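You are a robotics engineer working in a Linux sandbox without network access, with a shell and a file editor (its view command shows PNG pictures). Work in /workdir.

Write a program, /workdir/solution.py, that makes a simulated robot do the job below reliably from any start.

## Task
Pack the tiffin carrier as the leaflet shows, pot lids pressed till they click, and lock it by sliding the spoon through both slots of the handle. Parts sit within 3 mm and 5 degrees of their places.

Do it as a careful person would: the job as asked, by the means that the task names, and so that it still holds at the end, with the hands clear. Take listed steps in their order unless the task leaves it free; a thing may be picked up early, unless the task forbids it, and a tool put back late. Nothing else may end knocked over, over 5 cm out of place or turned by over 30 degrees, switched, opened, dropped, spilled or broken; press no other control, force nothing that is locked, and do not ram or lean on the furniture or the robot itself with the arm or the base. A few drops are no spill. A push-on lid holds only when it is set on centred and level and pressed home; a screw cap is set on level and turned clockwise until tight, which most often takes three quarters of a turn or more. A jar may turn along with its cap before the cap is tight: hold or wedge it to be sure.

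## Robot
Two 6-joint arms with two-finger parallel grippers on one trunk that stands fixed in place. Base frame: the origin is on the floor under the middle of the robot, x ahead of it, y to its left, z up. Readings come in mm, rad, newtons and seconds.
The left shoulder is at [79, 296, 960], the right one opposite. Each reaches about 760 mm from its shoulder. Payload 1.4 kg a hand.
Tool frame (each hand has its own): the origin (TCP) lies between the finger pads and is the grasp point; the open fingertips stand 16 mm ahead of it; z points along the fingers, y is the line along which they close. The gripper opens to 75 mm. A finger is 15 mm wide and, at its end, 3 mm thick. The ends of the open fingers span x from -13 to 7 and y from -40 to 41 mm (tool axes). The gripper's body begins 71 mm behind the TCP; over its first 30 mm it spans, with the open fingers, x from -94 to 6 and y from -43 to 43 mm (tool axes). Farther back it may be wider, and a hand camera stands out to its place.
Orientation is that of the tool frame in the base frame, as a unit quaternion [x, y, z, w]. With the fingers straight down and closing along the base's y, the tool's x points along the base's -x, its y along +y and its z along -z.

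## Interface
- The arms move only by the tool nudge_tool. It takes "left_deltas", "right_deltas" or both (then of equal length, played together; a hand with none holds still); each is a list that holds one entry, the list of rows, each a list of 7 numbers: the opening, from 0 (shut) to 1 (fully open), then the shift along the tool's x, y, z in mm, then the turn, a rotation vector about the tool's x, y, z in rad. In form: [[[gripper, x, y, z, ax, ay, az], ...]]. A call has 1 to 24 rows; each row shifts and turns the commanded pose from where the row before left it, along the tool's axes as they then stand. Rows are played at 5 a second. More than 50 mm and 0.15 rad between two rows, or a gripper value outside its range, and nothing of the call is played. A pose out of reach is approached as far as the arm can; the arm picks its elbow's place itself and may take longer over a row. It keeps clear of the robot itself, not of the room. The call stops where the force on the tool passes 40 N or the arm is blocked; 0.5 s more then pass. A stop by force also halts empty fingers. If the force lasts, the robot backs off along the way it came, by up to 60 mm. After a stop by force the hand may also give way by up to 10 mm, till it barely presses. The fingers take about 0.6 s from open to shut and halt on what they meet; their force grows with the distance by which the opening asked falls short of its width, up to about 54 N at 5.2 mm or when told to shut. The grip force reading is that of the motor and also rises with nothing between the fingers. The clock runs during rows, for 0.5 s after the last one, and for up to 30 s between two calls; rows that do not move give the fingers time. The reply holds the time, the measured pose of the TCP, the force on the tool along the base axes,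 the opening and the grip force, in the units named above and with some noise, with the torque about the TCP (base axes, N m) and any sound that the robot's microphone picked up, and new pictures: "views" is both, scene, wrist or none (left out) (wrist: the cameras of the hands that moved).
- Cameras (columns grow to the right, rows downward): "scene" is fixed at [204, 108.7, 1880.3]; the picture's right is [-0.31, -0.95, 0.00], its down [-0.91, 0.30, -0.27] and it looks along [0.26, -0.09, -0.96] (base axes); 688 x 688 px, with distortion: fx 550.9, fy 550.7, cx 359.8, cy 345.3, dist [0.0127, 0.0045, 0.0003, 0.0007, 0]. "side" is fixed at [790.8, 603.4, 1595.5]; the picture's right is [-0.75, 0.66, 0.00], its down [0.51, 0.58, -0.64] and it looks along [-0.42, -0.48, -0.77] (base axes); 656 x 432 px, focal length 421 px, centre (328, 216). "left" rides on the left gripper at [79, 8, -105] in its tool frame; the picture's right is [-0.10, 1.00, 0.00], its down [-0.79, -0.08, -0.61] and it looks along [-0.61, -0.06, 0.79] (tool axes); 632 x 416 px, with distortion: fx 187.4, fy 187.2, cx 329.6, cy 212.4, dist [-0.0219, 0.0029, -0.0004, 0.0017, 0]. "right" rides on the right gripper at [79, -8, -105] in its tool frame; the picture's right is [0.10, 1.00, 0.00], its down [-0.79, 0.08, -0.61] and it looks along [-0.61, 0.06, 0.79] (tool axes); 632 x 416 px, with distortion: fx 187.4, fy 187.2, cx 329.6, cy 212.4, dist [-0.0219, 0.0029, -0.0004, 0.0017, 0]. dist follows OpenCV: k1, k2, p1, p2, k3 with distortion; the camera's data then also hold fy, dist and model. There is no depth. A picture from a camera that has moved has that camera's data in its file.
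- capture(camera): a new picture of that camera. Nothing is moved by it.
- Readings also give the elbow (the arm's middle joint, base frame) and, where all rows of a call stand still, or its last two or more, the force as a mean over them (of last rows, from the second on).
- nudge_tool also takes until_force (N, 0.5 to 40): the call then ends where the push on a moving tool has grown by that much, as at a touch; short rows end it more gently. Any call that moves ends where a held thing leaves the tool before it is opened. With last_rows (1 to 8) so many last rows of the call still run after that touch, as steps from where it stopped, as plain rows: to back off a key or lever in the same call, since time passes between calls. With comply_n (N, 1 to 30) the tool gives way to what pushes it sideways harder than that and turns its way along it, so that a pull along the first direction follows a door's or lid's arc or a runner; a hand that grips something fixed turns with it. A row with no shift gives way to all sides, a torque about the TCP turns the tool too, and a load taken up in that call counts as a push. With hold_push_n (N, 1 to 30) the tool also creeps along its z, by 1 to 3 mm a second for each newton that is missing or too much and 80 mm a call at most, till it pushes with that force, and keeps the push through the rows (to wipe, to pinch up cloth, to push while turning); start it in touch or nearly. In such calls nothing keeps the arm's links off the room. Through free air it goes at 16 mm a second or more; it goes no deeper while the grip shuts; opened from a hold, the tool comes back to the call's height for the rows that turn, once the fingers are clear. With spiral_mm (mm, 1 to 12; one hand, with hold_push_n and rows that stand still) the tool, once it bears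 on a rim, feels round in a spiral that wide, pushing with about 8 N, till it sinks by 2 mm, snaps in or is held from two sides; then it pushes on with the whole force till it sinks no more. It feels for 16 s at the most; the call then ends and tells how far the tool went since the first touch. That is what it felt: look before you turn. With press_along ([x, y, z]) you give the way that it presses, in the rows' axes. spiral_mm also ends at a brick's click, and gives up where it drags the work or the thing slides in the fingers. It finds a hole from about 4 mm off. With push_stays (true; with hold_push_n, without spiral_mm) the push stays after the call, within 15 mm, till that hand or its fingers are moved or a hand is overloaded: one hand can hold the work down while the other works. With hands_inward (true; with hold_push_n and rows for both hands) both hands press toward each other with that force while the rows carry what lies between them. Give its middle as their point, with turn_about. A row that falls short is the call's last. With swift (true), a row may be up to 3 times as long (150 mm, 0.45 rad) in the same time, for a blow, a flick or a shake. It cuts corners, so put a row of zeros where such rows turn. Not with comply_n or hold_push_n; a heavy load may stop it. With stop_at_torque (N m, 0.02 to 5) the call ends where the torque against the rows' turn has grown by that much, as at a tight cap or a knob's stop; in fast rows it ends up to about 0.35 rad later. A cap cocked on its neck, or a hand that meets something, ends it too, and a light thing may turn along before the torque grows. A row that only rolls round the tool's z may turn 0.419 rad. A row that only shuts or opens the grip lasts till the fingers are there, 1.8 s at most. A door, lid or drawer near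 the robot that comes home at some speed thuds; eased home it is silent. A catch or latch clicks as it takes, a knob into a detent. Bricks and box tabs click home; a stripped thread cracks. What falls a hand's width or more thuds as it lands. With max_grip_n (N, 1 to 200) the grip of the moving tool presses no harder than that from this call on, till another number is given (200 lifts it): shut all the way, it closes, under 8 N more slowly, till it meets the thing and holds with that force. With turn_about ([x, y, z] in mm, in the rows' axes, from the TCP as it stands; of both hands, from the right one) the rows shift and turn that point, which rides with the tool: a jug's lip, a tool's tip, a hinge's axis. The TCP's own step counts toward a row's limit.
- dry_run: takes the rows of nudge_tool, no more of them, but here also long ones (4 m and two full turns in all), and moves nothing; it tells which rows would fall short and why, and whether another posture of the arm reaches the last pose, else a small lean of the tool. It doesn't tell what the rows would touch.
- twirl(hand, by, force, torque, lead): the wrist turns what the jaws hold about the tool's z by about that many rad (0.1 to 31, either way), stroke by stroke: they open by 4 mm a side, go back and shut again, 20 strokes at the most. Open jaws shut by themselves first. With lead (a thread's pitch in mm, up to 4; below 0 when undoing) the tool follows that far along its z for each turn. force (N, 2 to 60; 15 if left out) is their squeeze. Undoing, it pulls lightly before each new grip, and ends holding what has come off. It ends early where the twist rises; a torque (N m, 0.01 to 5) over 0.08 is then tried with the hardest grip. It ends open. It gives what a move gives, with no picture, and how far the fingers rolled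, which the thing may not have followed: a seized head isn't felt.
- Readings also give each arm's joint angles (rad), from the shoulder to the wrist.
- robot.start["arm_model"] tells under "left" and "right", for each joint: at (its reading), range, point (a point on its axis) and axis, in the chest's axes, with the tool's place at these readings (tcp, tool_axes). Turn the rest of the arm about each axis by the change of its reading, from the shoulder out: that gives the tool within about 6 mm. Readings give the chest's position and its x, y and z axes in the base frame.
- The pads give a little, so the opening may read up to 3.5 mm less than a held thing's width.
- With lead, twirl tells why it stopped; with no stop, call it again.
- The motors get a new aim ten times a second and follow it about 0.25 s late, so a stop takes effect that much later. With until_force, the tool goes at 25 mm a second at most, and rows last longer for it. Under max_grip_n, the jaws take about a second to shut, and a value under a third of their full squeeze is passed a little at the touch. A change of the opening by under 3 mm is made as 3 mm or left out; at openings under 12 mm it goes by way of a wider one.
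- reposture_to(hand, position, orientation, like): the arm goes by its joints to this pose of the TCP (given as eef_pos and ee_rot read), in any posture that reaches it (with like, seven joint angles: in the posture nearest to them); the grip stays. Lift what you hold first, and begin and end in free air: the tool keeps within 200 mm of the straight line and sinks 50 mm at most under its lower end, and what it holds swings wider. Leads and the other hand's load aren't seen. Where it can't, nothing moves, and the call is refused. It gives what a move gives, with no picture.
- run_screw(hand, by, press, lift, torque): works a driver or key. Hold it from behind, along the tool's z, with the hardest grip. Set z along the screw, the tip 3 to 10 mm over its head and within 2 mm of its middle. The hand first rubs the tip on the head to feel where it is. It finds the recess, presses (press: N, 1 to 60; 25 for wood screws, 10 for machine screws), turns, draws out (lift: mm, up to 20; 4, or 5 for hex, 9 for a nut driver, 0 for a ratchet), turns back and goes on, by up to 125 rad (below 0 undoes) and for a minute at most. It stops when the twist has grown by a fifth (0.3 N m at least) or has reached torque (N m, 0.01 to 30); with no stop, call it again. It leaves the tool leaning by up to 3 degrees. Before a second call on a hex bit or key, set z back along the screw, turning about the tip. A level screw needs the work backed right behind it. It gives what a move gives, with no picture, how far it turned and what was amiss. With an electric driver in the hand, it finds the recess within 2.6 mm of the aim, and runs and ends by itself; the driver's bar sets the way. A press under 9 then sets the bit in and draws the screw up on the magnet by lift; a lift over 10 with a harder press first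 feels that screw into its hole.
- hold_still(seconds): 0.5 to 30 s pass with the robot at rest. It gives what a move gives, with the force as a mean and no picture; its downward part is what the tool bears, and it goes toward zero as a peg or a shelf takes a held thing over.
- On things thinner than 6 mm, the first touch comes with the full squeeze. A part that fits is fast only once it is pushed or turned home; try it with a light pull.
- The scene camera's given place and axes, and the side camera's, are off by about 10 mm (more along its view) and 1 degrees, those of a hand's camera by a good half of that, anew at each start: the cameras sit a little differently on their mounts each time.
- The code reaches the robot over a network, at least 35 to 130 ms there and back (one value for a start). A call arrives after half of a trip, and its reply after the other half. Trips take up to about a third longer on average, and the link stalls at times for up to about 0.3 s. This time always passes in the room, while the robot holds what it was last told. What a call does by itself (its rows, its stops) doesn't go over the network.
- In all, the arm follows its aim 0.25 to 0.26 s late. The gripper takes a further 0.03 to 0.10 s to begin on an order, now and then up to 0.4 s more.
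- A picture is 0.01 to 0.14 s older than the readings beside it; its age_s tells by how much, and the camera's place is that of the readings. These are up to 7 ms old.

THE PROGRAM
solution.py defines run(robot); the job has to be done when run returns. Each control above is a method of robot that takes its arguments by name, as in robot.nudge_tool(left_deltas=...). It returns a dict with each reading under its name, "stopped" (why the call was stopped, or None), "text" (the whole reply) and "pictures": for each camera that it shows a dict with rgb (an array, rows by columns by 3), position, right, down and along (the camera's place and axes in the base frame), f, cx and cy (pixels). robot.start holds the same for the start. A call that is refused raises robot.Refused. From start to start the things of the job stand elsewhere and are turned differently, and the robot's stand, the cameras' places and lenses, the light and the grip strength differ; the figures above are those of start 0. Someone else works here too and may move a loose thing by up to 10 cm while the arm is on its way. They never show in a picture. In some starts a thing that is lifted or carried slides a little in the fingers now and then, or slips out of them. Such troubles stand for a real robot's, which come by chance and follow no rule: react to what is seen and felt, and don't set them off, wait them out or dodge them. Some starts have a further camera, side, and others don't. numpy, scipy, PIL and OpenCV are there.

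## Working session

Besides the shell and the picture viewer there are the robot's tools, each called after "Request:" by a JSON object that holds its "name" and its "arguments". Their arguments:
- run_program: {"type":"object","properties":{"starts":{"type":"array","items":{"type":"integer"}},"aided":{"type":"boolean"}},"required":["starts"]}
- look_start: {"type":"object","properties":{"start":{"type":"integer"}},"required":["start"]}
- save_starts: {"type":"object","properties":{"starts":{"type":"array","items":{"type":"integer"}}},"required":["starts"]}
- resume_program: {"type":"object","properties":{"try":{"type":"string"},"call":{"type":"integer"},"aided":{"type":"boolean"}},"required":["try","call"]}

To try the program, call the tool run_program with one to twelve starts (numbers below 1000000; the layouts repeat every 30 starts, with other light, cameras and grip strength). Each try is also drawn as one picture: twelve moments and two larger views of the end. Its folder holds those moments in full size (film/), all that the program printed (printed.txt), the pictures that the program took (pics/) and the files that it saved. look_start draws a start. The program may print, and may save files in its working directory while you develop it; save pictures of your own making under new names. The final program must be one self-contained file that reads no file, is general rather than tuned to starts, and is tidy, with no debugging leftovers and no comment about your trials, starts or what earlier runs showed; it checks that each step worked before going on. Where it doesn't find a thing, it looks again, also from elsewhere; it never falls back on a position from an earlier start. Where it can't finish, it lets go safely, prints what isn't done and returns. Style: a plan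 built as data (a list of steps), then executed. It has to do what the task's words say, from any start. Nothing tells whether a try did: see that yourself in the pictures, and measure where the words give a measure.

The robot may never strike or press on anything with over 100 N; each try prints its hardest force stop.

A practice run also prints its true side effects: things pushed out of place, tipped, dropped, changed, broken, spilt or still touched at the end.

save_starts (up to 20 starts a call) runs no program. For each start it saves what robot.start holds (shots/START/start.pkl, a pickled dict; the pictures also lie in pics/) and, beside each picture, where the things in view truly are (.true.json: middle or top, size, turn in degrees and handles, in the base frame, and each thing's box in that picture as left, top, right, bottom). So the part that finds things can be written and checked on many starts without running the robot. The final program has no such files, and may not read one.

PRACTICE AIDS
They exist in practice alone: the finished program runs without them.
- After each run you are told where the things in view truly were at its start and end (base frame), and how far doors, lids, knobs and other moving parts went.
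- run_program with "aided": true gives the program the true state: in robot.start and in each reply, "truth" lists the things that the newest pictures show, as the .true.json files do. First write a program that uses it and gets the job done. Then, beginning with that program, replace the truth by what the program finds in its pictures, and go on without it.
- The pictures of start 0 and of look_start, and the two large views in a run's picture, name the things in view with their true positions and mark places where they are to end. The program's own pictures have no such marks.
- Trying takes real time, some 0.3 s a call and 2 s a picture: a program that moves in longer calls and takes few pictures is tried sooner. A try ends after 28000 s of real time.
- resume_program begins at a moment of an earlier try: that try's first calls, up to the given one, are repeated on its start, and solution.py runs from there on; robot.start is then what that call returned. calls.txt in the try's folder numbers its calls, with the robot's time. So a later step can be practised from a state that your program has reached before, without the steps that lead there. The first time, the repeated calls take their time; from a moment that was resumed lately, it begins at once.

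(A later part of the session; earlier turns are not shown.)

```bash
cd /workdir; for s in 92 35; do echo $s; grep -E "^[ABC]:" runs/033_start$s/log.txt | sed 's/(\([0-9.]*\))/@\1/g' | cut -c1-1100; done
```

```text
92
B: 22.2>18.3/0.0@1.0 22.2>18.3/0.1@0.9^18.3/0.0v18.3/0.1 22.2>18.3/0.1@1.0
C: 25.2>18.9/3.5@1.2 25.8>19.2/2.5@1.2^19.2/1.8v19.2/2.0 25.2>18.6/2.6@1.0 25.8>19.2/2.4@1.2^19.2/2.4v19.2/2.6 25.2>18.6/2.9@1.4 25.8>19.2/1.8@1.3^19.2/2.5v19.2/2.3 25.2>19.5/1.7@1.2 25.5>18.9/1.6@1.2^18.9/2.6v18.9/3.0 25.8>19.2/1.8@1.2 25.2>18.9/2.5@1.1^18.9/2.6v18.9/2.9 25.8>19.2/2.1@1.2 25.2>18.9/3.3@1.0^18.9/2.6v18.9/3.3 25.8>19.2/1.6@1.2 25.2>18.9/2.8@1.2^18.9/2.5v18.9/2.9 25.8>19.2/1.7@1.2 25.2>18.9/2.4@1.1^18.9/3.2v18.9/2.5 25.8>19.2/1.7@1.2 25.2>18.9/2.7@1.2^18.9/3.3v18.9/2.9 25.8>19.2/2.6@1.2 25.2>18.9/3.0@1.3^18.9/3.6v18.9/3.0 25.8>19.2/1.5@1.1 25.2>18.6/3.1@1.2^18.6/2.6v18.6/2.8 25.8>19.2/1.9@1.2 25.2>18.6/2.7@1.0^18.6/2.6v18.6/3.4
A: 22.8>19.5/0.1@1.5 22.5>19.5/0.0@1.1^19.5/0.0v19.5/0.1 22.5>19.5/0.1@1.0
35
B: 22.4>19.9/1.4@1.1 22.7>19.3/2.0@1.0^19.3/2.7v19.3/2.0 22.1>18.8/3.1@1.1 22.7>19.3/2.3@1.1^19.3/2.0v19.3/1.5 22.1>18.8/3.0@1.0 22.7>19.3/2.1@1.1^19.3/2.2v19.3/2.5 22.1>18.8/3.0@1.1 22.7>19.9/0.9@1.0^19.9/1.2v19.9/0.7 23.0>19.3/2.1@1.1 22.4>18.8/2.7@1.0^18.8/2.3v18.8/2.7 23.0>19.3/1.9@1.1 22.4>18.8/2.9@1.1^18.8/3.2v18.8/3.2 22.7>19.3/2.1@1.1 22.1>18.8/3.3@1.1^18.8/2.8v18.8/2.5 22.7>19.9/1.0@1.0 23.0>19.3/2.5@1.1^19.3/1.9v19.3/1.7 22.4>18.8/2.7@1.1 23.0>19.3/2.2@1.0^19.3/2.7v19.3/1.6 22.4>18.8/3.4@1.0 22.7>19.3/1.3@1.0^19.3/1.5v19.3/2.3 22.1>18.8/2.6@1.1 22.7>19.3/2.0@1.0^19.3/1.9v19.3/2.5 22.1>19.6/1.5@1.1 22.4>19.0/2.2@1.0^19.0/2.5v19.0/2.1
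C: 26.0>19.3/1.7@1.2 25.5>18.8/2.5@1.1^18.8/2.9v18.8/2.0 25.8>19.3/1.7@1.3 25.2>18.8/2.6@1.3^18.8/3.0v18.8/3.0 25.8>19.3/2.5@1.2 25.2>18.8/2.5@1.3^18.8/3.2v18.8/3.0 25.8>19.3/2.3@1.2 25.2>18.8/2.2@1.0^18.8/2.6v18.8/2.9 25.8>19.3/2.3@1.1 25.2>18.8/2.2@1.3^18.8/2.9v18.8/3.2 25.8>19.3/2.0@1.0 25.2>18.8/2.7@1.2^18.8/2.5v18.8/3.1 25.8>19.3/2.4@1.0 25.2>18.8/2.7@1.3^18.8/2.7v18.8/2.8 25.8>19.3/1.8@1.2 25.2>18.8/2.8@1.1^18.8/3.1v18.8/2.8 25.8>19.3/1.8@1.1 25.2>18.8/3.3@1.2^18.8/3.0v18.8/2.5 25.8>19.3/2.1@1.1 25.2>18.8/3.2@1.3^18.8/2.6v18.8/3.3 25.8>19.3/1.5@1.3 25.2>18.8/3.2@1.2^18.8/3.3v18.8/2.7 25.8>19.3/2.1@1.2 25.2>18.8/2.8@1.1^18.8/2.5v18.8/2.9
A: 22.7>18.2/3.7@1.1 22.4>19.6/1.6@1.0^19.6/1.6v19.6/1.5 22.7>19.9/1.2@1.1 22.7>18.2/3.7@1.0^18.2/4.2v18.2/3.8 22.1>19.6/1.6@1.1 22.4>19.9/1.2@1.1^19.9/1.5v19.9/2.0 22.7>18.2/3.4@1.1 22.4>19.6/1.7@1.0^19.6/1.7v19.6/0.7 22.7>19.9/0.9@1.0 23.0>18.2/3.7@1.1^18.2/3.3v18.2/3.7 22.4>19.6/1.4@1.0 22.7>19.9/1.2@1.1^19.9/1.3v19.9/1.2 22.7>18.2/3.6@1.1 22.1>19.6/1.9@1.1^19.6/1.2v19.6/1.9 22.4>19.9/2.3@1.0 22.7>18.2/3.8@1.1^18.2/4.0v18.2/3.8 22.4>19.6/1.7@1.1 22.7>19.9/1.2@1.1^19.9/1.2v19.9/1.4 22.7>18.2/3.8@1.0 22.1>19.6/1.9@1.1^19.6/1.9v19.6/1.0 22.7>19.9/1.3@1.0 22.7>18.2/3.8@1.1^18.2/3.5v18.2/4.2 22.4>19.6/1.5@1.1 22.7>19.9/0.8@1.1^19.9/1.3v19.9/0.9
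```

```bash
cd /workdir; cat lad.py | head -30; python3 lad.py laddoo 030 2>&1 | cut -c1-200; python3 lad.py roll 030 2>&1 | cut -c1-200
```

```text
# lad.py kind runs: true offsets from the goal before and after the release, in the axes of the hand's heading
import sys,re,glob,pickle,numpy as np
kind=sys.argv[1]; A=[]
for d in sorted(sum((glob.glob(f'runs/{r}*') for r in sys.argv[2:]),[])):
    last=None
    for l in open(d+'/log.txt'):
        m=re.match(r' WAY (.*) (left|right) cost ([\d.]+) drop (\d+).* put h(-?\d+) p(-?\d+) r(-?\d+)',l)
        if m: way=m.groups()
        m=re.search(r'^   c\d+ .* T\[(\S+) (\S+) (\S+) y',l)
        if m: last=np.array(m.groups(),float)
        m=re.match(r'  LOOK (\d+)',l)
        if m: n=int(m.group(1))
        m=re.match(r'  TRUE (.*'+kind+r') \[(\S+) (\S+) (\S+)\].* est \[(\S+) (\S+) .* goal \[(\S+) (\S+)',l)
        if m:
            truth=pickle.load(open(f'{d}/L{n:03d}.pkl','rb'))[2]; g=[t for t in truth if t['name']=='green tin']
            if not g: continue
            g=g[0]; a=np.radians((g['yaw']+180)%180-90); R=np.array([[np.cos(a),-np.sin(a)],[np.sin(a),np.cos(a)]]); v=np.array(m.groups()[1:],float)
            h=np.radians(float(way[4])); H=np.array([[np.cos(h),np.sin(h)],[-np.sin(h),np.cos(h)]])
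            goal=np.array(g['centre'][:2])+R@v[5:7]; pre=H@(last[:2]-goal); post=H@R@(v[:2]-v[5:7]); A.append(np.r_[pre,post])
            print(d[5:].replace('_start',':'),way[0][0],way[1][0],'d'+way[3],'h%s p%s r%s'%way[4:],v[5:7].astype(int),'pre %.1f %.1f post %.1f %.1f'%(*pre,*post),'tilt',g['tilt'])
A=np.array(A); ok=np.abs(A).max(1)<6; print(A[ok].mean(0).round(2),A[ok].std(0).round(2),(A[ok,2:]-A[ok,:2]).std(0).round(2))
030:103 o r d20 h62 p39 r-5 [ 0 35] pre -0.7 1.2 post -0.7 1.2 tilt 1
030:103 o r d20 h-38 p45 r-6 [  0 -35] pre -5.0 2.7 post -3.0 1.7 tilt 1
030:103 w r d20 h-10 p35 r-1 [35  0] pre -0.3 0.6 post -1.3 0.4 tilt 1
030:103 w r d17 h-22 p35 r-1 [-35   0] pre 1.4 -0.2 post 1.4 -0.1 tilt 1
030:63 o r d20 h64 p45 r-11 [ 0 35] pre -0.9 0.3 post -0.9 0.3 tilt 1
030:63 o r d20 h-16 p51 r-10 [  0 -35] pre -0.8 1.5 post -0.8 1.5 tilt 1
030:63 w r d20 h-5 p46 r-0 [35  0] pre -0.6 -0.4 post -0.6 -0.4 tilt 1
030:63 w r d23 h-6 p41 r-0 [-35   0] pre -1.5 1.2 post -1.5 1.2 tilt 1
030:90 o r d20 h65 p40 r-6 [ 0 35] pre -0.4 -0.6 post -0.4 -0.6 tilt 1
030:90 o r d23 h-16 p46 r-10 [  0 -35] pre 0.7 -0.2 post 0.7 -0.2 tilt 1
030:90 w r d20 h-15 p46 r5 [35  0] pre 0.2 0.7 post 0.2 0.7 tilt 1
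030:90 w r d20 h-15 p36 r5 [-35   0] pre -1.4 0.6 post -1.4 0.6 tilt 1
030:92 o r d17 h87 p41 r-5 [ 0 35] pre 0.2 0.7 post 0.2 0.7 tilt 1
030:92 o r d20 h97 p11 r0 [  0 -35] pre -0.3 -0.7 post -0.2 0.3 tilt 1
030:92 w r d17 h7 p25 r1 [35  0] pre -0.9 -1.2 post -0.9 -1.2 tilt 1
030:92 w r d17 h7 p30 r1 [-35   0] pre -2.3 0.2 post -1.3 0.1 tilt 1
030:93 o r d20 h66 p45 r-6 [ 0 35] pre -0.6 1.4 post -0.2 0.5 tilt 1
030:93 o r d20 h-14 p46 r-10 [  0 -35] pre 0.5 0.1 post 0.2 1.0 tilt 1
030:93 w r d20 h-4 p46 r-0 [35  0] pre -2.0 0.3 post -2.0 0.3 tilt 1
030:93 w r d20 h-14 p41 r-0 [-35   0] pre -0.4 1.5 post -0.2 0.5 tilt 1
030:95 o r d20 h82 p39 r5 [ 0 35] pre 0.7 -0.1 post 0.6 0.9 tilt 1
030:95 o r d14 h122 p-1 r-4 [  0 -35] pre -0.3 -1.3 post -0.0 0.9 tilt 1
030:95 w r d20 h-17 p30 r-1 [35  0] pre 0.1 -1.8 post -0.9 -2.1 tilt 1
030:95 w r d17 h-17 p30 r-1 [-35   0] pre -0.7 0.6 post -0.4 -0.4 tilt 1
030:98 o r d20 h64 p39 r-6 [ 0 35] pre 0.0 -1.5 post 0.1 -1.5 tilt 1
030:98 o r d20 h84 p9 r-11 [  0 -35] pre -0.4 0.3 post -0.4 0.3 tilt 1
030:98 w r d20 h-6 p36 r-1 [35  0] pre 1.4 -0.2 post 1.4 -0.2 tilt 1
030:98 w r d17 h-16 p36 r-1 [-35   0] pre 0.2 1.5 post 0.2 1.5 tilt 1
[-0.51  0.26 -0.44  0.28] [1.22 1.01 0.94 0.89] [0.51 0.64]
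030:103 r r d8 h68 p35 r-11 [34  0] pre 0.7 1.7 post 0.5 -0.5 tilt 1
030:103 r r d8 h68 p34 r-0 [0 0] pre -1.3 0.6 post -1.3 0.5 tilt 1
030:103 r r d8 h68 p35 r9 [-34   0] pre -1.8 1.1 post -1.3 2.4 tilt 1
030:63 r r d8 h75 p40 r-21 [34  0] pre 2.4 0.3 post 1.7 -0.9 tilt 1
030:63 r r d8 h75 p40 r-11 [0 0] pre 1.7 1.5 post 1.6 1.5 tilt 1
030:63 r r d16 h75 p45 r-1 [-34   0] pre -0.4 0.2 post -0.4 0.2 tilt 1
030:90 r r d8 h75 p40 r-11 [34  0] pre 2.6 3.5 post 1.6 3.2 tilt 1
030:90 r r d8 h75 p41 r-1 [0 0] pre 1.9 0.5 post 1.9 0.6 tilt 1
030:90 r r d8 h76 p41 r9 [-34   0] pre -0.2 -0.8 post -0.7 1.2 tilt 1
030:92 r r d8 h98 p31 r-10 [34  0] pre 0.5 1.6 post 1.5 1.5 tilt 1
030:92 r r d8 h98 p16 r-10 [0 0] pre -1.8 1.3 post -1.8 1.3 tilt 1
030:92 r r d8 h98 p31 r0 [-34   0] pre -1.8 -32.7 post -1.8 -32.7 tilt 1
030:93 r r d8 h76 p40 r-11 [0 0] pre 1.5 35.4 post -383.0 14.8 tilt 1
030:93 r r d16 h76 p45 r-1 [-34   0] pre 0.0 3.1 post 0.3 2.1 tilt 1
030:95 r r d8 h72 p29 r-10 [34  0] pre -0.8 0.5 post 0.2 0.8 tilt 1
030:95 r r d8 h72 p29 r0 [0 0] pre -1.6 -1.6 post -1.5 -1.6 tilt 1
030:95 r r d8 h72 p29 r10 [-34   0] pre 0.8 -0.5 post 1.8 -0.1 tilt 1
030:98 r r d8 h74 p39 r-11 [34  0] pre 0.6 3.0 post 0.9 2.0 tilt 1
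030:98 r r d8 h74 p34 r-1 [0 0] pre 0.3 -1.0 post 0.3 -1.0 tilt 1
030:98 r r d8 h74 p35 r9 [-34   0] pre 2.0 -1.2 post 2.0 -1.2 tilt 1
[0.3  0.77 0.41 0.66] [1.39 1.43 1.27 1.32] [0.53 0.88]
```

```bash
cd /workdir && for s in 92 103 95 90 63 93 98; do echo $s $(grep -E "^  FRAME" runs/030_start$s/log.txt | sed -E 's/  FRAME \[([-0-9]+)\.. ([-0-9]+)\.. [^ ]+ [^ ]+ [^ ]+ ([-0-9.]+)\].*/\1,\2,\3/' | tr '\n' ' '); done; cat tt.py | head
```

```text
92 481,-35,0.2 481,-37,4.8 481,-37,4.8 481,-39,7.5 482,-37,6.1 482,-35,8.6 482,-35,8.8 482,-35,8.6 482,-35,8.7 482,-35,8.7 482,-34,7.6 482,-34,7.6 482,-33,7.9 482,-35,7.6 482,-35,7.7 482,-35,8.0 483,-35,7.7 482,-34,7.5 482,-34,7.7 482,-34,7.7 482,-34,7.7 482,-34,7.9 482,-34,7.9
103 553,-96,164.7 551,-96,162.3 551,-96,162.5 551,-95,162.6 551,-95,162.9 550,-96,162.7 551,-95,162.8 551,-95,163.1 550,-95,162.5 551,-96,162.6 551,-97,162.6 551,-96,162.4 551,-95,162.7 554,-101,160.3 554,-100,158.3 554,-100,157.9 554,-101,158.1 554,-99,158.2 554,-100,158.1 554,-101,158.2 554,-100,158.1 554,-100,158.2 554,-100,158.1
95 498,-80,164.1 496,-79,161.9 496,-79,161.9 496,-78,162.0 496,-79,162.1 495,-79,162.0 496,-78,162.1 496,-77,161.6 495,-78,161.5 495,-78,161.5 496,-79,162.2 496,-79,161.9 496,-79,161.9 495,-79,162.6 495,-79,162.6 496,-79,162.3 496,-79,162.2 496,-78,162.4 496,-78,162.2 496,-78,162.0 496,-78,162.3 496,-79,162.3 498,-70,162.0
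90 500,62,-14.9 499,61,-14.6 499,62,-14.7 499,62,-14.7 499,62,-14.6 499,62,-14.7 497,60,-15.5 497,62,-14.7 497,61,-15.0 497,61,-15.0 498,61,-15.0 497,61,-15.1 496,63,-14.9 497,62,-14.7 497,61,-15.3 497,61,-14.9 498,61,-15.0 497,63,-14.9 497,61,-15.0 497,61,-15.0 498,61,-15.0 497,60,-14.9 497,61,-14.9
63 544,29,-15.6 544,31,-15.0 544,31,-14.8 543,29,-14.9 544,31,-15.2 544,30,-15.2 544,29,-15.6 544,32,-15.6 544,31,-15.8 544,31,-15.6 544,30,-15.2 544,30,-15.4 543,32,-15.1 544,31,-15.0 544,30,-15.5 544,30,-15.2 544,31,-15.0 544,32,-15.0 544,32,-15.2 544,31,-15.2 544,31,-15.3 544,30,-15.1 544,31,-15.2
93 571,23,-15.3 571,23,-14.5 571,22,-14.8 571,23,-14.4 571,23,-14.3 571,21,-14.5 571,21,-15.2 571,23,-15.2 570,21,-14.9 570,21,-14.8 573,20,-14.3 573,21,-14.4 571,21,-14.4 571,21,-13.5 570,22,-14.3 572,20,-14.3 571,20,-14.6 572,20,-14.6 572,20,-14.5 571,22,-14.6 572,21,-14.7 571,19,-14.6 572,19,-14.9
98 509,27,-15.8 510,25,-16.3 510,25,-16.4 510,25,-16.4 510,25,-16.3 510,25,-16.1 510,24,-16.5 509,28,-15.7 510,26,-16.6 510,26,-16.6 510,25,-16.3 510,25,-16.3 510,27,-16.0 510,26,-16.0 510,26,-16.4 510,25,-16.5 510,24,-16.2 510,27,-16.2 510,26,-16.2 510,25,-16.2 510,26,-16.1 510,25,-16.3 510,26,-16.0
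# tt.py run names from to : truth of things over the looks
import sys,pickle,glob,numpy as np
d=sorted(glob.glob(f'runs/{sys.argv[1]}*'))[0]; last=None
for n in range(int(sys.argv[3]),int(sys.argv[4])+1):
    try: t=pickle.load(open(f'{d}/L{n:03d}.pkl','rb'))[2]
    except OSError: continue
    s=' | '.join('%s %d %d %d y%d t%d'%(x['name'][:6],*x['centre'],x['yaw'],x['tilt']) for x in t or () if any(k in x['name'] for k in sys.argv[2].split(',')))
    if s!=last: print(n,s)
    last=s
```

```bash
cd /workdir && grep -h -E "^  TRUE (.*laddoo|roll)" runs/030_start{103,90,98,95,63}/log.txt | cut -c1-170
```

```text
  TRUE orange laddoo [-1.3 34.5 -7.0] yaw -22 tilt 1 basetilt 1 est [-0.2 -0.1 0.0 -0.0 -0.0 80.1] goal [0.0 35.0 3.4]
  TRUE orange laddoo [-2.5 -32.6 -6.0] yaw 73 tilt 1 basetilt 1 est [-0.9 2.2 -0.1 0.0 0.0 -20.1] goal [0.0 -35.0 3.4]
  TRUE white laddoo [33.6 0.1 -6.0] yaw -60 tilt 1 basetilt 1 est [0.8 0.5 0.0 0.0 0.0 10.3] goal [35.0 0.0 3.4]
  TRUE white laddoo [-33.6 -0.1 -7.0] yaw -70 tilt 1 basetilt 1 est [0.3 0.7 0.0 -0.0 0.0 -0.0] goal [-35.0 0.0 3.4]
  TRUE roll [34.5 0.5 38.0] yaw 7 tilt 34 basetilt 1 est [-0.8 0.6 -0.0 0.0 -0.0 -0.1] goal [34.0 0.0 3.4]
  TRUE roll [-0.5 -1.3 36.0] yaw 1 tilt 1 basetilt 1 est [0.6 0.1 0.0 -0.0 -0.0 -0.4] goal [0.0 0.0 3.4]
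  TRUE roll [-36.4 -1.3 36.0] yaw 1 tilt 1 basetilt 1 est [-0.6 -0.8 -0.0 -0.0 0.0 0.6] goal [-34.0 0.0 3.4]
  TRUE orange laddoo [0.5 34.5 -6.0] yaw -20 tilt 1 basetilt 1 est [0.7 -0.5 -0.0 -0.0 -0.0 79.8] goal [0.0 35.0 3.4]
  TRUE orange laddoo [0.7 -35.2 -6.0] yaw -89 tilt 1 basetilt 1 est [0.3 -0.3 0.0 0.0 0.0 0.0] goal [0.0 -35.0 3.4]
  TRUE white laddoo [35.2 0.7 -5.0] yaw -59 tilt 1 basetilt 1 est [0.4 0.4 -0.0 -0.0 0.0 -0.1] goal [35.0 0.0 3.4]
  TRUE white laddoo [-36.4 0.6 -7.0] yaw -90 tilt 1 basetilt 1 est [-0.3 -0.1 0.0 -0.0 0.0 0.1] goal [-35.0 0.0 3.4]
  TRUE roll [30.8 1.5 38.0] yaw 2 tilt 2 basetilt 1 est [-1.0 -0.2 0.0 0.0 0.0 -0.0] goal [34.0 0.0 3.4]
  TRUE roll [-0.6 1.9 37.0] yaw 1 tilt 2 basetilt 1 est [0.2 0.1 0.0 -0.0 -0.0 -0.0] goal [0.0 0.0 3.4]
  TRUE roll [-35.2 -0.7 36.0] yaw 2 tilt 2 basetilt 1 est [1.1 -0.2 -0.0 -0.0 0.0 0.3] goal [-34.0 0.0 3.4]
  TRUE orange laddoo [1.5 34.8 -7.0] yaw -21 tilt 1 basetilt 1 est [1.3 0.1 -0.0 0.0 -0.0 80.1] goal [0.0 35.0 3.4]
  TRUE orange laddoo [-0.2 -35.4 -6.0] yaw -80 tilt 1 basetilt 1 est [0.4 -0.7 -0.0 0.0 0.0 99.8] goal [0.0 -35.0 3.4]
  TRUE white laddoo [36.4 0.0 -6.0] yaw -70 tilt 1 basetilt 1 est [0.4 0.1 0.0 0.0 -0.0 10.0] goal [35.0 0.0 3.4]
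  TRUE white laddoo [-34.8 1.5 -7.0] yaw 90 tilt 1 basetilt 1 est [0.8 0.7 0.0 0.0 -0.0 0.1] goal [-35.0 0.0 3.4]
  TRUE roll [32.0 0.9 36.0] yaw 0 tilt 1 basetilt 1 est [-1.7 -0.2 0.0 0.0 0.0 0.1] goal [34.0 0.0 3.4]
  TRUE roll [1.0 0.3 36.0] yaw 0 tilt 1 basetilt 1 est [0.4 0.5 -0.0 0.0 -0.0 0.0] goal [0.0 0.0 3.4]
  TRUE roll [-32.8 2.0 36.0] yaw 0 tilt 1 basetilt 1 est [1.1 0.2 -0.0 0.0 -0.0 0.2] goal [-34.0 0.0 3.4]
  TRUE orange laddoo [-1.0 35.4 -7.0] yaw 10 tilt 1 basetilt 1 est [-0.7 0.6 0.0 -0.0 0.0 99.9] goal [0.0 35.0 3.4]
  TRUE orange laddoo [-0.6 -35.7 -5.0] yaw -59 tilt 1 basetilt 1 est [-0.1 -0.3 -0.0 -0.0 0.0 139.8] goal [0.0 -35.0 3.4]
  TRUE white laddoo [34.1 -2.1 -6.0] yaw -70 tilt 1 basetilt 1 est [-0.1 -1.1 -0.0 -0.0 -0.0 0.0] goal [35.0 0.0 3.4]
  TRUE white laddoo [-35.4 -0.4 -6.0] yaw -79 tilt 1 basetilt 1 est [0.2 0.3 0.0 0.0 0.0 -0.2] goal [-35.0 0.0 3.4]
  TRUE roll [33.2 0.2 36.0] yaw -2 tilt 1 basetilt 1 est [-0.8 0.8 0.0 0.0 0.0 0.3] goal [34.0 0.0 3.4]
  TRUE roll [1.5 -1.6 36.0] yaw -2 tilt 1 basetilt 1 est [-0.6 -0.4 0.0 0.0 0.0 0.7] goal [0.0 0.0 3.4]
  TRUE roll [-33.8 1.8 36.0] yaw -2 tilt 1 basetilt 1 est [1.1 -0.1 -0.0 0.0 -0.0 0.5] goal [-34.0 0.0 3.4]
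  TRUE orange laddoo [-0.4 34.2 -6.0] yaw -10 tilt 1 basetilt 1 est [0.3 -0.1 -0.0 0.0 0.0 80.1] goal [0.0 35.0 3.4]
  TRUE orange laddoo [-0.8 -33.5 -6.0] yaw 90 tilt 1 basetilt 1 est [0.7 0.7 0.0 0.0 -0.0 -0.3] goal [0.0 -35.0 3.4]
  TRUE white laddoo [34.5 -0.5 -5.0] yaw -60 tilt 1 basetilt 1 est [-0.2 -0.2 -0.0 -0.0 -0.0 10.3] goal [35.0 0.0 3.4]
  TRUE white laddoo [-36.7 0.9 -7.0] yaw -80 tilt 1 basetilt 1 est [-0.5 0.5 -0.0 0.0 0.0 10.0] goal [-35.0 0.0 3.4]
  TRUE roll [34.9 1.7 37.0] yaw 0 tilt 1 basetilt 1 est [0.7 0.8 0.0 -0.0 -0.0 -0.5] goal [34.0 0.0 3.4]
  TRUE roll [-1.5 1.6 36.0] yaw 1 tilt 1 basetilt 1 est [-0.5 0.6 0.0 -0.0 -0.0 0.1] goal [0.0 0.0 3.4]
  TRUE roll [-34.2 -0.4 36.0] yaw 1 tilt 1 basetilt 1 est [-0.2 -0.3 -0.0 -0.0 -0.0 -0.1] goal [-34.0 0.0 3.4]
```

```bash
cd /workdir && python3 lg.py 030_start103 13 13 | cut -c1-230; python3 lg.py 030_start103 17 17 | cut -c1-230 | tail -22; python3 lg.py 030_start90 17 17 | cut -c1-230 | tail -22
```

```text
STEP 13 orange laddoo call 370
WAY orange laddoo right cost 17.2 drop 20 from [ 647.8 -426.5  758.9] pick h0 p45 r-5 put h-38 p45 r-6 grip [-7.1  1.  29.3]
c371 r5 [499.2 -82.1 917.9] lag [1.4 1.7 0.8] 0.4 F [2 1 -0] g40.2
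c372 r5 [441.5 -96.6 944.0] lag [0.8 0.7 0.2] 0.5 F [1 2 1] g40.2
c373 r8 [490.4 -178.5 920.1] lag [1.8 1.8 -1.0] 0.4 F [-2 -0 0] g40.2
c374 r8 [542.3 -259.1 893.7] lag [0.4 1.9 -0.9] 0.3 F [-4 0 0] g40.2
c375 r8 [590.6 -339.1 868.5] lag [1.1 1.1 -1.2] 0.4 F [-4 -0 -0] g40.2
c376 r8 [640.4 -419.0 844.0] lag [1.3 -0.4 -2.1] 0.2 F [-2 1 1] g40.2
c377 r1 [640.3 -419.1 844.1] lag [1.4 -0.3 -2.2] 0.2 F [-1 0 0] g49.2
LOOK 102 c378 r h[-0.9 0.8 0.1] fg0.50  | orange laddoo 144 s0.41 d[0 -0.2 0 0 0 0]
c379 r3 [641.9 -423.2 817.6] lag [0.2 1.2 -3.1] 0.2 F [-1 0 -0] g49.2
c380 r3 [641.1 -424.3 787.2] lag [0.1 -0.6 -1.7] 0.2 F [-2 0 1] g49.2
c381 r1 [640.4 -425.8 787.2] lag [0.6 0.1 -0.9] 0.3 F [-1 0 -1] g49.2
c382 r2 [640.8 -425.9 787.7] lag [0.2 0.1 -1.4] 0.2 F [1 -0 1] g36.9
c383 r4 [639.0 -426.0 840.5] lag [2.2 0 1.0] 0.1 F [1 1 -2] g36.9 T[638 -416 830 y0 t1]
LOOK 103 c384 r h[0.2 0.8 0.4] fg0.47  | orange laddoo 84 s0.52 d[0.1 0.1 0.5 0 0 0]
c385 r17 [426.6 -124.1 911.5] lag [0.9 1.4 0.6] 0.3 F [-1 -3 -1] g36.9 T[427 -120 901 y-38 t1]
LOOK 104 c386 r h[-0.8 -0.5 0.7] fg0.57
c387 r4 [483.0 -123.0 912.8] lag [0.6 0.6 -0.9] 0.4 F [-3 -2 -1] g36.9 T[482 -117 902 y-38 t1]
c388 r4 [537.0 -122.5 912.4] lag [0.6 0.9 -1.3] 0.3 F [-4 -3 -1] g36.9 T[536 -116 903 y-38 t1]
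LOOK 105 c389 r h[0.3 0.5 -1.0] fg0.55  | orange laddoo 84 s0.60 d[0.1 0 0 0 0 0]
c390 r3 [535.7 -124.9 881.5] lag [1.6 1.7 -1.2] 0.3 F [-4 -3 -1] g36.9 T[535 -119 871 y-38 t1]
c391 r1 [536.7 -124.4 881.1] lag [1.1 2.1 -0.7] 0.3 F [-2 -2 -0] g36.9 T[536 -119 871 y-38 t1]
LOOK 106 c392 r h[0.5 0.2 -0.3] fg0.56
c393 r2 [537.9 -122.8 868.6] lag [-0.4 0.5 -3.0] 0.8 F [-3 -1 1] g36.9 T[538 -117 859 y-38 t1]
c394 r1 [537.9 -123.2 866.7] lag [-1.6 -0.1 -2.4] 1.0 F [-4 -2 -0] g36.9 T[538 -117 857 y-38 t1]
c395 r1 [537.7 -123.3 866.4] lag [-2.5 -0.7 -2.2] 1.2 F [3 4 2] g36.9 T[538 -118 856 y-38 t1]
c396 r1 [536.7 -123.7 866.8] lag [-2.5 -1.0 -2.5] 1.0 F [1 1 1] g36.9 T[536 -118 856 y-38 t1]
c397 r1 [536.6 -123.8 866.4] lag [-2.4 -0.9 -2.1] 1.2 F [2 3 2] g40.8
c398 r3 [535.3 -123.8 893.9] lag [0.8 1.5 0.1] 0.2 F [-4 -4 -2] g40.8
LOOK 107 c399 r h[-0.8 0.1 -0.6] fg0.52  | frame 888 s0.29 d[-4.7 3.2 -0.1 -0.2 0.1 -2.4] | orange laddoo 42 s0.54 d[-1.6 1.1 -0.1 0 0 0]
MISFIT orange laddoo [2.4 0 0] [-0.9 2.2 -0.1 0 0 -20.1]
FRAME [554.7 -101.1 759.4 0 -0.1 160.3] | orange laddoo [-1.3 -35.3 57.6 0.6 1.0 -100.6] T[565 -59 835 y45 t1] | orange laddoo [0.6 32.7 58.5 0.5 -1.3 159.3] T[537 -120 836 y-40 t1]
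TRUE orange laddoo [-2.5 -32.6 -6.0] yaw 73 tilt 1 basetilt 1 est [-0.9 2.2 -0.1 0 0 -20.1] goal [0 -35.0 3.4]
c477 r2 [461.7 -504.2 809.4] lag [-0.6 0.3 -1.4] 0.3 F [-1 -0 2] g31.5
c478 r3 [455.6 -506.2 782.9] lag [-0.6 1.4 -2.5] 0.4 F [-0 0 1] g31.5
c479 r1 [455.1 -505.0 780.8] lag [-0.3 0.8 -1.5] 0.3 F [-1 1 0] g31.5
c480 r2 [454.9 -504.9 780.4] lag [-0.1 0.7 -1.1] 0.5 F [1 0 2] g17.7  STOP the right arm was stopped: stopped in row 2 (right hand): the held thing left the tool; the commanded pose is now the measured one
c481 r2 [455.2 -504.8 780.8] lag [-0.3 -0.1 -0.4] 0 F [-2 1 0] g17.7
c482 r4 [455.4 -505.3 833.8] lag [-0.5 1.4 0.4] 0.2 F [2 -1 -2] g17.7 T[446 -490 822 y-90 t6]
LOOK 129 c483 r h[0.8 1.0 -0.2] fg0.37  | roll 158 s0.49 d[-0.1 0.2 0.3 -0.3 0 -0.1]
c485 r29 [583.4 -107.8 954.8] lag [0.8 0.9 -0.6] 0.3 F [-6 -2 -2] g17.7 T[579 -103 944 y68 t7]
LOOK 130 c486 r h[0.1 -0.3 -0.5] fg0.48  | frame 478 s0.25 d[0.7 -1.0 0.1 0 0 0.1] | roll 158 s0.55 d[0 0.2 0 0.1 0 -0.1]
c487 r3 [582.0 -108.1 914.4] lag [1.6 1.1 1.8] 0.6 F [5 1 0] g17.7 T[578 -103 903 y68 t7]
c488 r1 [584.8 -107.9 918.7] lag [0.3 1.1 -0.6] 0.3 F [-3 -1 -2] g17.7 T[580 -101 908 y68 t7]
c489 r1 [584.4 -107.4 916.9] lag [0.1 0.5 0.1] 0.4 F [-5 -1 -1] g17.7 T[580 -101 906 y68 t7]
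LOOK 131 c490 r h[-0.2 0.2 -0.4] fg0.54  | frame 568 s0.34 d[-0.5 1.0 0 0.1 0 0]
c491 r2 [583.0 -109.5 894.5] lag [1.4 1.0 2.7] 0.3 F [4 0 -1] g17.7 T[578 -102 882 y68 t7]
c492 r1 [584.8 -108.8 898.3] lag [0.4 0.6 0.9] 0.2 F [-5 -1 -1] g17.7 T[581 -102 887 y68 t7]
c493 r1 [584.4 -108.1 898.6] lag [0.8 -0.1 0.5] 0.1 F [0 -0 0] g24.9
c494 r3 [579.8 -104.2 927.5] lag [0.2 -1.3 1.8] 0.2 F [0 -0 -2] g24.9
LOOK 132 c495 r h[0.5 -0.4 0.5] fg0.49  | frame 580 s0.29 d[0.7 -1.5 0 0 0 0.1] | roll 59 s0.21 d[-0.3 0 0 0 0 0.1]
LOOK 133 c495 r h[0.5 -0.4 0.5] fg0.49  | frame 577 s0.30 d[0.7 -1.5 0 0 0 0.1] | roll 60 s0.20 d[-0.3 0.1 0 0 0 0.1]
MISFIT roll [1.0 0 0.1] [-0.8 0.6 0 0 0 -0.1]
FRAME [554.6 -99.4 759.3 0 0.2 158.2] | yellow tin [0.3 -0.1 105.0 0.4 0.5 0.2]  | roll [-32.9 -0.9 108.6 -0.8 0.6 -179.9] T[583 -103 880 y74 t34]
TRUE roll [34.5 0.5 38.0] yaw 7 tilt 34 basetilt 1 est [-0.8 0.6 0 0 0 -0.1] goal [34.0 0 3.4]
c513 r11 [483.2 -44.4 1055.7] lag [-1.4 -0.2 0.9] 0.4 F [-4 -1 -3] g19.0 T[490 -39 1044 y-104 t6]
LOOK 145 c514 r h[-0.9 0.4 0] fg0.52
c515 r6 [505.0 5.1 1007.1] lag [-2.0 1.3 -0.4] 0.3 F [-3 -3 -2] g19.0 T[513 9 996 y-105 t6]
c516 r6 [526.9 54.0 954.5] lag [-2.3 2.8 1.4] 0.2 F [-3 -2 -2] g19.0 T[535 57 943 y-105 t6]
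LOOK 146 c517 r h[0.2 -0.7 -0.1] fg0.55  | frame 527 s0.28 d[-0.6 1.1 -0.1 0.1 0.1 0.1]
c518 r1 [527.2 56.4 953.7] lag [-3.1 2.4 3.2] 0.5 F [1 0 0] g19.0 T[535 60 942 y-105 t6]
c519 r1 [527.4 56.9 956.7] lag [-3.8 2.0 1.7] 0.3 F [-2 -1 -1] g19.0 T[534 61 945 y-104 t6]
c520 r3 [528.2 56.3 919.5] lag [-4.5 2.6 1.2] 0.2 F [5 4 0] g19.0 T[534 61 907 y-104 t6]
c521 r1 [526.5 57.9 918.7] lag [-3.4 1.1 1.6] 0.2 F [5 4 0] g19.0 T[534 61 906 y-105 t6]
c522 r1 [526.5 56.9 918.1] lag [-2.9 1.2 2.3] 0.3 F [2 2 0] g19.0 T[534 61 906 y-105 t6]
LOOK 147 c523 r h[0.5 0 0.5] fg0.60
c524 r2 [527.9 56.2 901.5] lag [-3.3 1.6 -0.4] 0.4 F [4 2 0] g19.0 T[534 61 891 y-105 t7]
c525 r1 [526.8 56.4 898.2] lag [-2.3 1.6 1.0] 0.3 F [4 3 -1] g19.0 T[534 61 887 y-105 t6]
c526 r1 [527.5 57.0 900.8] lag [-2.3 1.0 -1.1] 0.3 F [-2 -1 -1] g19.0 T[534 62 890 y-105 t6]
c527 r1 [527.8 56.2 898.5] lag [-2.4 1.4 -0.1] 0.3 F [-0 0 -0] g19.0 T[534 62 888 y-105 t6]
c528 r1 [527.8 57.0 898.3] lag [-2.4 0.6 0.1] 0.2 F [-2 -1 0] g25.0
c529 r3 [523.1 59.0 925.2] lag [-3.4 0.9 2.3] 0.3 F [5 3 1] g25.0
LOOK 148 c530 r h[0.4 -0.2 0.3] fg0.62
LOOK 149 c530 r h[0.4 -0.2 0.3] fg0.62
MISFIT roll [1.0 0 0] [-1.0 -0.2 0 0 0 0]
FRAME [497.5 63.0 758.9 -0.1 0.1 -14.9] | yellow tin [0.5 0.4 106.5 1.9 1.4 -179.6]  | roll [33.4 0.3 110.6 0.9 -1.2 0.3] T[534 61 880 y-104 t2]
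TRUE roll [30.8 1.5 38.0] yaw 2 tilt 2 basetilt 1 est [-1.0 -0.2 0 0 0 0] goal [34.0 0 3.4]
```

```bash
cd /workdir && export OMP_NUM_THREADS=1; python3 tt.py 030_start103 green,orange 100 110; cat src/s2*.py
```

```text
100 orange 558 -52 871 y49 t1 | green  548 -86 842 y-109 t1 | orange 640 -417 777 y0 t0
101 orange 558 -53 835 y49 t1 | green  548 -86 842 y-109 t1 | orange 640 -417 777 y0 t0
103 orange 558 -53 835 y49 t1 | green  548 -86 842 y-109 t1 | orange 638 -416 830 y0 t1
104 orange 558 -53 835 y49 t1 | green  548 -86 842 y-109 t1 | orange 427 -120 901 y-38 t1
105 orange 558 -53 835 y49 t1 | green  548 -86 842 y-109 t1 | orange 536 -116 903 y-38 t1
106 orange 558 -53 835 y49 t1 | green  548 -86 842 y-109 t1 | orange 536 -119 871 y-38 t1
107 orange 565 -59 835 y45 t1 | green  552 -91 842 y-113 t1 | orange 537 -120 836 y-40 t1
# ---------------------------------------------------------------- the parts
# Each part's origin is the middle of its underside; y runs from strap to strap.

HALF_TURNS, ANY_TURN = headings(180), headings(10)
ROUND = dict(turns=headings(5), shown=(1, 1, 1, 1, 1, 0))
ALONG_Y = turn(X, -90)
TIN_RADIUS, TIN_BORE, TIN_HEIGHT, TIN_FLOOR, TIN_PITCH = 66.0, 62.9, 56.0, 3.4, 50.0
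FRAME_FLOOR, STRAP_INSIDE, STRAP_OUTSIDE, STRAP_TOP = 3.7, 67.8, 70.6, 210.7
TIN_BAND = ring(TIN_RADIUS, 23, 24)
SEATS = [turn(Z, angle) @ shift(34.0, 0, TIN_FLOOR) for angle in (0, 120, 240)]


def frame_shape():
    shape = Shape(60, headings(4, 180), HALF_TURNS)
    shape.circle(shift(z=6.5), 65.2)
    shape.circle(shift(z=6.5), 62.7)
    shape.tube(0, TIN_BORE, 0, FRAME_FLOOR)
    shape.tube(TIN_BORE, 65.2, 0, 6.5)
    for side in HALF_TURNS:
        for y in STRAP_INSIDE, STRAP_OUTSIDE:
            half = np.array([[13, y, 10], [13, y, 199], [8, y, STRAP_TOP]])
            shape.path(carry(side, np.r_[half, half[::-1] * [-1, 1, 1]]))
            shape.rectangle(side @ shift(0, y, 183.1) @ ALONG_Y, 7, 3.3)
        shape.box((-13, STRAP_INSIDE, 0), (13, STRAP_OUTSIDE, 200), side)
        shape.box((-9, STRAP_INSIDE, 200), (9, STRAP_OUTSIDE, STRAP_TOP), side)
    shape.paint("steel", np.r_[ring(8, FRAME_FLOOR), ring(52, FRAME_FLOOR)], ring(76, 4))
    return shape


def tin_shape(colour):
    shape = Shape(60, headings(6, 180), STILL if colour == "red" else HALF_TURNS, slack=0.5)
    for radius, z in (TIN_RADIUS, TIN_HEIGHT), (TIN_BORE, TIN_HEIGHT), (TIN_RADIUS, 34.3), (TIN_RADIUS, 12.3):
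        shape.circle(shift(z=z), radius)
    shape.plain = len(shape.points)
    shape.rod((0, 0, 12), (0, 0, 54), TIN_RADIUS)
    shape.tube(TIN_BORE, TIN_RADIUS, 6, TIN_HEIGHT)
    shape.tube(0, 61, 0, TIN_FLOOR)
    shape.tube(58, 62, TIN_FLOOR, 7)
    for side in HALF_TURNS:
        for x, y, z in (17.4, 75.8, 50), (15, 73.3, 50), (17.4, 75.8, 40.2):
            shape.path(carry(side, [(-x, 65, z), (-x, y, z), (x, y, z), (x, 65, z)]), spacing=1.8)
        shape.box((-17.5, 73.2, 40), (17.5, 76, 50), side)
        shape.box((-17.5, 65, 40), (-15, 76, 50), side)
        shape.box((15, 65, 40), (17.5, 76, 50), side)
    if colour == "red":
        for seat in SEATS:
            shape.circle(seat @ shift(z=4.4), 22.2)
    if colour == "yellow":
        for x in -51, -17, 17, 51:
            shape.box((x - 1.2, -28, TIN_FLOOR), (x + 1.2, 28, 10))
    shape.paint("steel", ring(64.5, TIN_HEIGHT), ring(73, TIN_HEIGHT))
    return shape


def pot_shape():
    shape = Shape(18, slack=0.2, **ROUND)
    shape.circle(shift(z=35), 19.7)
    shape.circle(shift(z=35), 18)
    shape.rod((0, 0, 3), (0, 0, 34), 19.8)
    shape.tube(18.2, 20, 0, 35)
    shape.tube(0, 18.2, 0, 29.4)
    shape.paint("chutney", ring(9, 29.5), ring(27, 29.5))
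    return shape


def pot_lid_shape():
    shape = Shape(20, slack=0.15, **ROUND)
    shape.circle(shift(z=11.5), 22.4)
    shape.circle(shift(z=0.1), 22.7)
    shape.tube(0, 22.7, 0, 11)
    shape.paint("blue", ring(15, 11), ring(30, 8))
    return shape


def divider_shape():
    shape = Shape(30, headings(5, 90), headings(90), slack=0.2)
    for angle in 45, -45:
        blade = turn(Z, angle)
        shape.rectangle(blade @ shift(z=36), 59.5, 1.2)
        shape.box((-60, -1.3, 0), (60, 1.3, 36), blade)
        for x in -59.5, 59.5:
            shape.path(carry(blade, [(x, 0, 1), (x, 0, 35)]))
    return shape


def laddoo_shape(colour):
    shape = Shape(16, turns=ANY_TURN, shown=(1, 1, 1, 0, 0, 0), slack=0.3)
    shape.globes.append((17.1 * Z, 18.75))
    shape.tube(0, 0.3, 17.3, 17.3, padding=18.3)
    shape.paint(colour, ring(10, 32.5), ring(26, 17.1))
    return shape


def roll_shape(width=1.0):
    """A roll, squashed to a part of its width."""
    shape = Shape(9, headings(10, 180), HALF_TURNS, shown=(1, 1, 1, 1, 0, 1), slack=0.15)
    shape.rod((0, -32, 10.3), (0, 32, 10.3), 10.35)
    for side, (y, radius) in product((-1, 1), ((34.3, 10.25), (36.6, 5.45))):
        shape.circle(shift(0, side * y, 10.3) @ ALONG_Y, radius)
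    shape.tube(0, 10.3 * width - 1, -32.8, 32.8, shift(z=10.3) @ ALONG_Y, padding=1)
    shape.paint("white", [(0, y, 20.8) for y in range(-28, 29, 7)], ring(1, 10.3) * [19, 50, 1])
    shape.scale[0], shape.gripped = width, roll_shape(0.895) if width == 1 else shape
    return shape


def lid_shape():
    shape = Shape(50, np.r_[STILL, headings(30) @ shift(z=21) @ turn(X, 21)], **ROUND)
    shape.circle(shift(z=8.3), TIN_RADIUS)
    shape.plain = len(shape.points)
    shape.circle(shift(z=24), 14.2)
    shape.tube(0, TIN_RADIUS, 5.5, 8)
    shape.tube(0, 61, 0, 5.5)
    shape.tube(0, 30, 8, 12.5)
    shape.tube(0, 14.2, 8, 24)
    shape.paint("steel", ring(45, 8), ring(76, 8))
    return shape


def handle_shape():
    shape = Shape(15, headings(6, 180), HALF_TURNS)
    shape.rod((0, -37, 70.3), (0, 37, 70.3), 8.85)
    shape.tube(0, 8.5, -38, 38, shift(z=70.3) @ ALONG_Y)
    for side in HALF_TURNS:
        shape.circle(side @ shift(0, 38, 70.3) @ ALONG_Y, 8.85)
        shape.rectangle(side @ shift(0, 69.3, 42.8), 17.3, 5.6)
        shape.rectangle(side @ shift(0, 74.8, 13.7) @ ALONG_Y, 8.1, 4.2)
        for x, y in product((-17.3, 17.3), (63.7, 74.9)):
            shape.path(carry(side, [(x, y, 1), (x, y, 42)]))
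        shape.box((-17.3, 63.7, 0), (17.3, 74.9, 42.8), side)
        shape.box((-2.5, 38, 68), (2.5, 66, 73), side)
        shape.box((-2.5, 64, 43), (2.5, 71, 70), side)
    shape.paint("black", [(0, y, 78.8) for y in range(-32, 33, 8)], ring(1, 70.3) * [19, 58, 1])
    return shape


def spoon_shape():
    """Its origin lies under the middle of the shank, with the bowl toward -y."""
    shape = Shape(10, headings(3) @ shift(z=15.7))
    half = np.array([[5, -61, 2.5], [5, 101.5, 2.5], [0.5, 113.5, 2.5]])
    shape.path(np.r_[half, half[::-1] * [-1, 1, 1]])
    shape.circle(shift(0, -88.2, 4), 25.5, stretch=17 / 25.5)
    shape.box((-5.1, -64, 0), (5.1, 104, 2.5))
    shape.box((-2, 104, 0), (2, 113, 2.5))
    for y in -80, -96:
        shape.tube(0, 16, -4, 3.5, shift(y=y))
    shape.paint("steel", [(0, y, 3.6) for y in range(-100, 100, 8)], ring(1, 2.5) * [25, 130, 1])
    return shape


def leaflet_shape():
    shape = Shape(0, headings(2, 60))
    sheet = shift(z=5) @ turn(Y, -60) @ shift(150.5)
    shape.rectangle(sheet, 150.5, 210.5, spacing=7)
    shape.box((-150.5, -210.5, -3), (150.5, 210.5, 0), sheet)
    shape.paint("white", carry(sheet, list(product((-147, -140), range(-200, 201, 50), [0]))))
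    return shape


# ---------------------------------------------------------------- the gripper, in its tool frame

# Cuts through a finger: z, x of its back edge, its thickness. Its front edge is straight.
FINGER = np.array([[16, -3, 2.8], [14, -5, 3.1], [8, -11.7, 4.2], [0, -19.8, 5.5], [-10, -28.1, 7.2],
                   [-22, -38, 12], [-34, -51, 17], [-44, -68, 21], [-52, -94, 24.1], [-63, -94, 24.1]])
FINGER_FRONT = 7.0
PALM = np.array(list(product((-94, 8), (-46, 46), (-62, -88))), float)
MOTOR = np.array(list(product((-70, -15), (-29, 29), (-88, -130))), float)
CAMERA_BALLS = np.array([(x, 0, -120, 7) for x in range(-10, 81, 10)] + [(90, 0, -113, 27)], float)
EXTREMITIES = np.r_[CAMERA_BALLS[-1:], [(-84, -35, -75, 14), (-84, 35, -75, 14), (0, 0, 0, 25)]]


def finger_cuts(gap):
    """The corners of the cuts through both fingers, as (finger, cut, corner, xyz)."""
    cuts = np.array([list(product((back, FINGER_FRONT), (gap / 2, gap / 2 + thickness), [z]))
                     for z, back, thickness in FINGER])
    return np.array([cuts, cuts * [1, -1, 1]])


@lru_cache
def gripper_balls(gap):
    """Points with radii that cover the fingers, the palm, the motor and the camera, with a margin far from the tips."""
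    balls = []
    for z in np.r_[16:-28:-4, -28:-64:-7]:
        back, thickness = (np.interp(-z, -FINGER[:, 0], FINGER[:, column]) for column in (1, 2))
        x = FINGER_FRONT - 0.35 * thickness
        while True:
            radius = np.interp(x, (back, FINGER_FRONT), (min(thickness, 8), thickness)) / 2
            balls += [(max(x, back + 0.7 * radius), side * (gap / 2 + radius), z, radius) for side in (-1, 1)]
            if x < back + 0.7 * radius:
                break
            x -= radius + 2
    width = max(46, gap / 2 + 24)
    balls += list(product(np.linspace(-83, -3, 7), np.linspace(11 - width, width - 11, 6), [-75], [14]))
    balls += list(product((-91, 5), (3 - width, width - 3), (-64, -75, -85), [6]))
    balls += [(-84, 0, -96, 16)] + [(-44, 0, z, 30) for z in range(-100, -201, -20)]
    balls = np.r_[np.array(balls, float), CAMERA_BALLS]
    balls[:, 3] += np.interp(-balls[:, 2], (30, 60), (0, 2.5))
    return balls


def gripper_shape(gap, side):
    """The edges of the fingers that their own camera sees. The two grippers mirror each other."""
    shape = Shape()
    front = np.c_[np.full(8, 6.9), FINGER[1:9, 2] + 0.15, FINGER[1:9, 0]]
    back = np.c_[FINGER[1:6, 1], (10.4 - FINGER[1:6, 0]) / 22.5, FINGER[1:6, 0]]
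    edges = [(sign, edge) for sign in (1, -1) for edge in [front] + [back] * (gap > 40)]
    edges.append((1, np.array([[7.5, 5, -60.9], [7.5, 20, -60.9]])))
    if gap > 60:
        edges += [(1, np.array([[3, 24.15, -61.1], [-14, 24.15, -61.1]])),
                  (-1, np.array([[7.8, -8, -62.9], [7.8, -33, -62.9]])),
                  (-1, np.array([[4.6, -35.1, -64], [4.6, -35.1, -69]]))]
    for sign, edge in edges:
        shape.path((edge + [0, gap / 2, 0]) * [1, -sign * side, 1], spacing=2)
    return shape


def pinch(depth, pitch):
    """The tool's pose when its pads reach that deep below a level edge along x, centred on the origin."""
    cos, sin = np.cos(np.radians(pitch)), np.sin(np.radians(pitch))
    front = FINGER[0, 0] - (depth + min(sin, 0) * 10) / cos
    span = (26.8 - 0.92 * front) / (cos + 0.92 * sin)
    return pointing(0, pitch) @ shift(span / 2 * cos - FINGER_FRONT, 0, -front - span / 2 * sin)


def nip(x, z, pitch):
    """The tool's pose when the spot (x, z) of its pads lies beside the origin."""
    return pointing(0, pitch) @ shift(-x, 0, -z)
```

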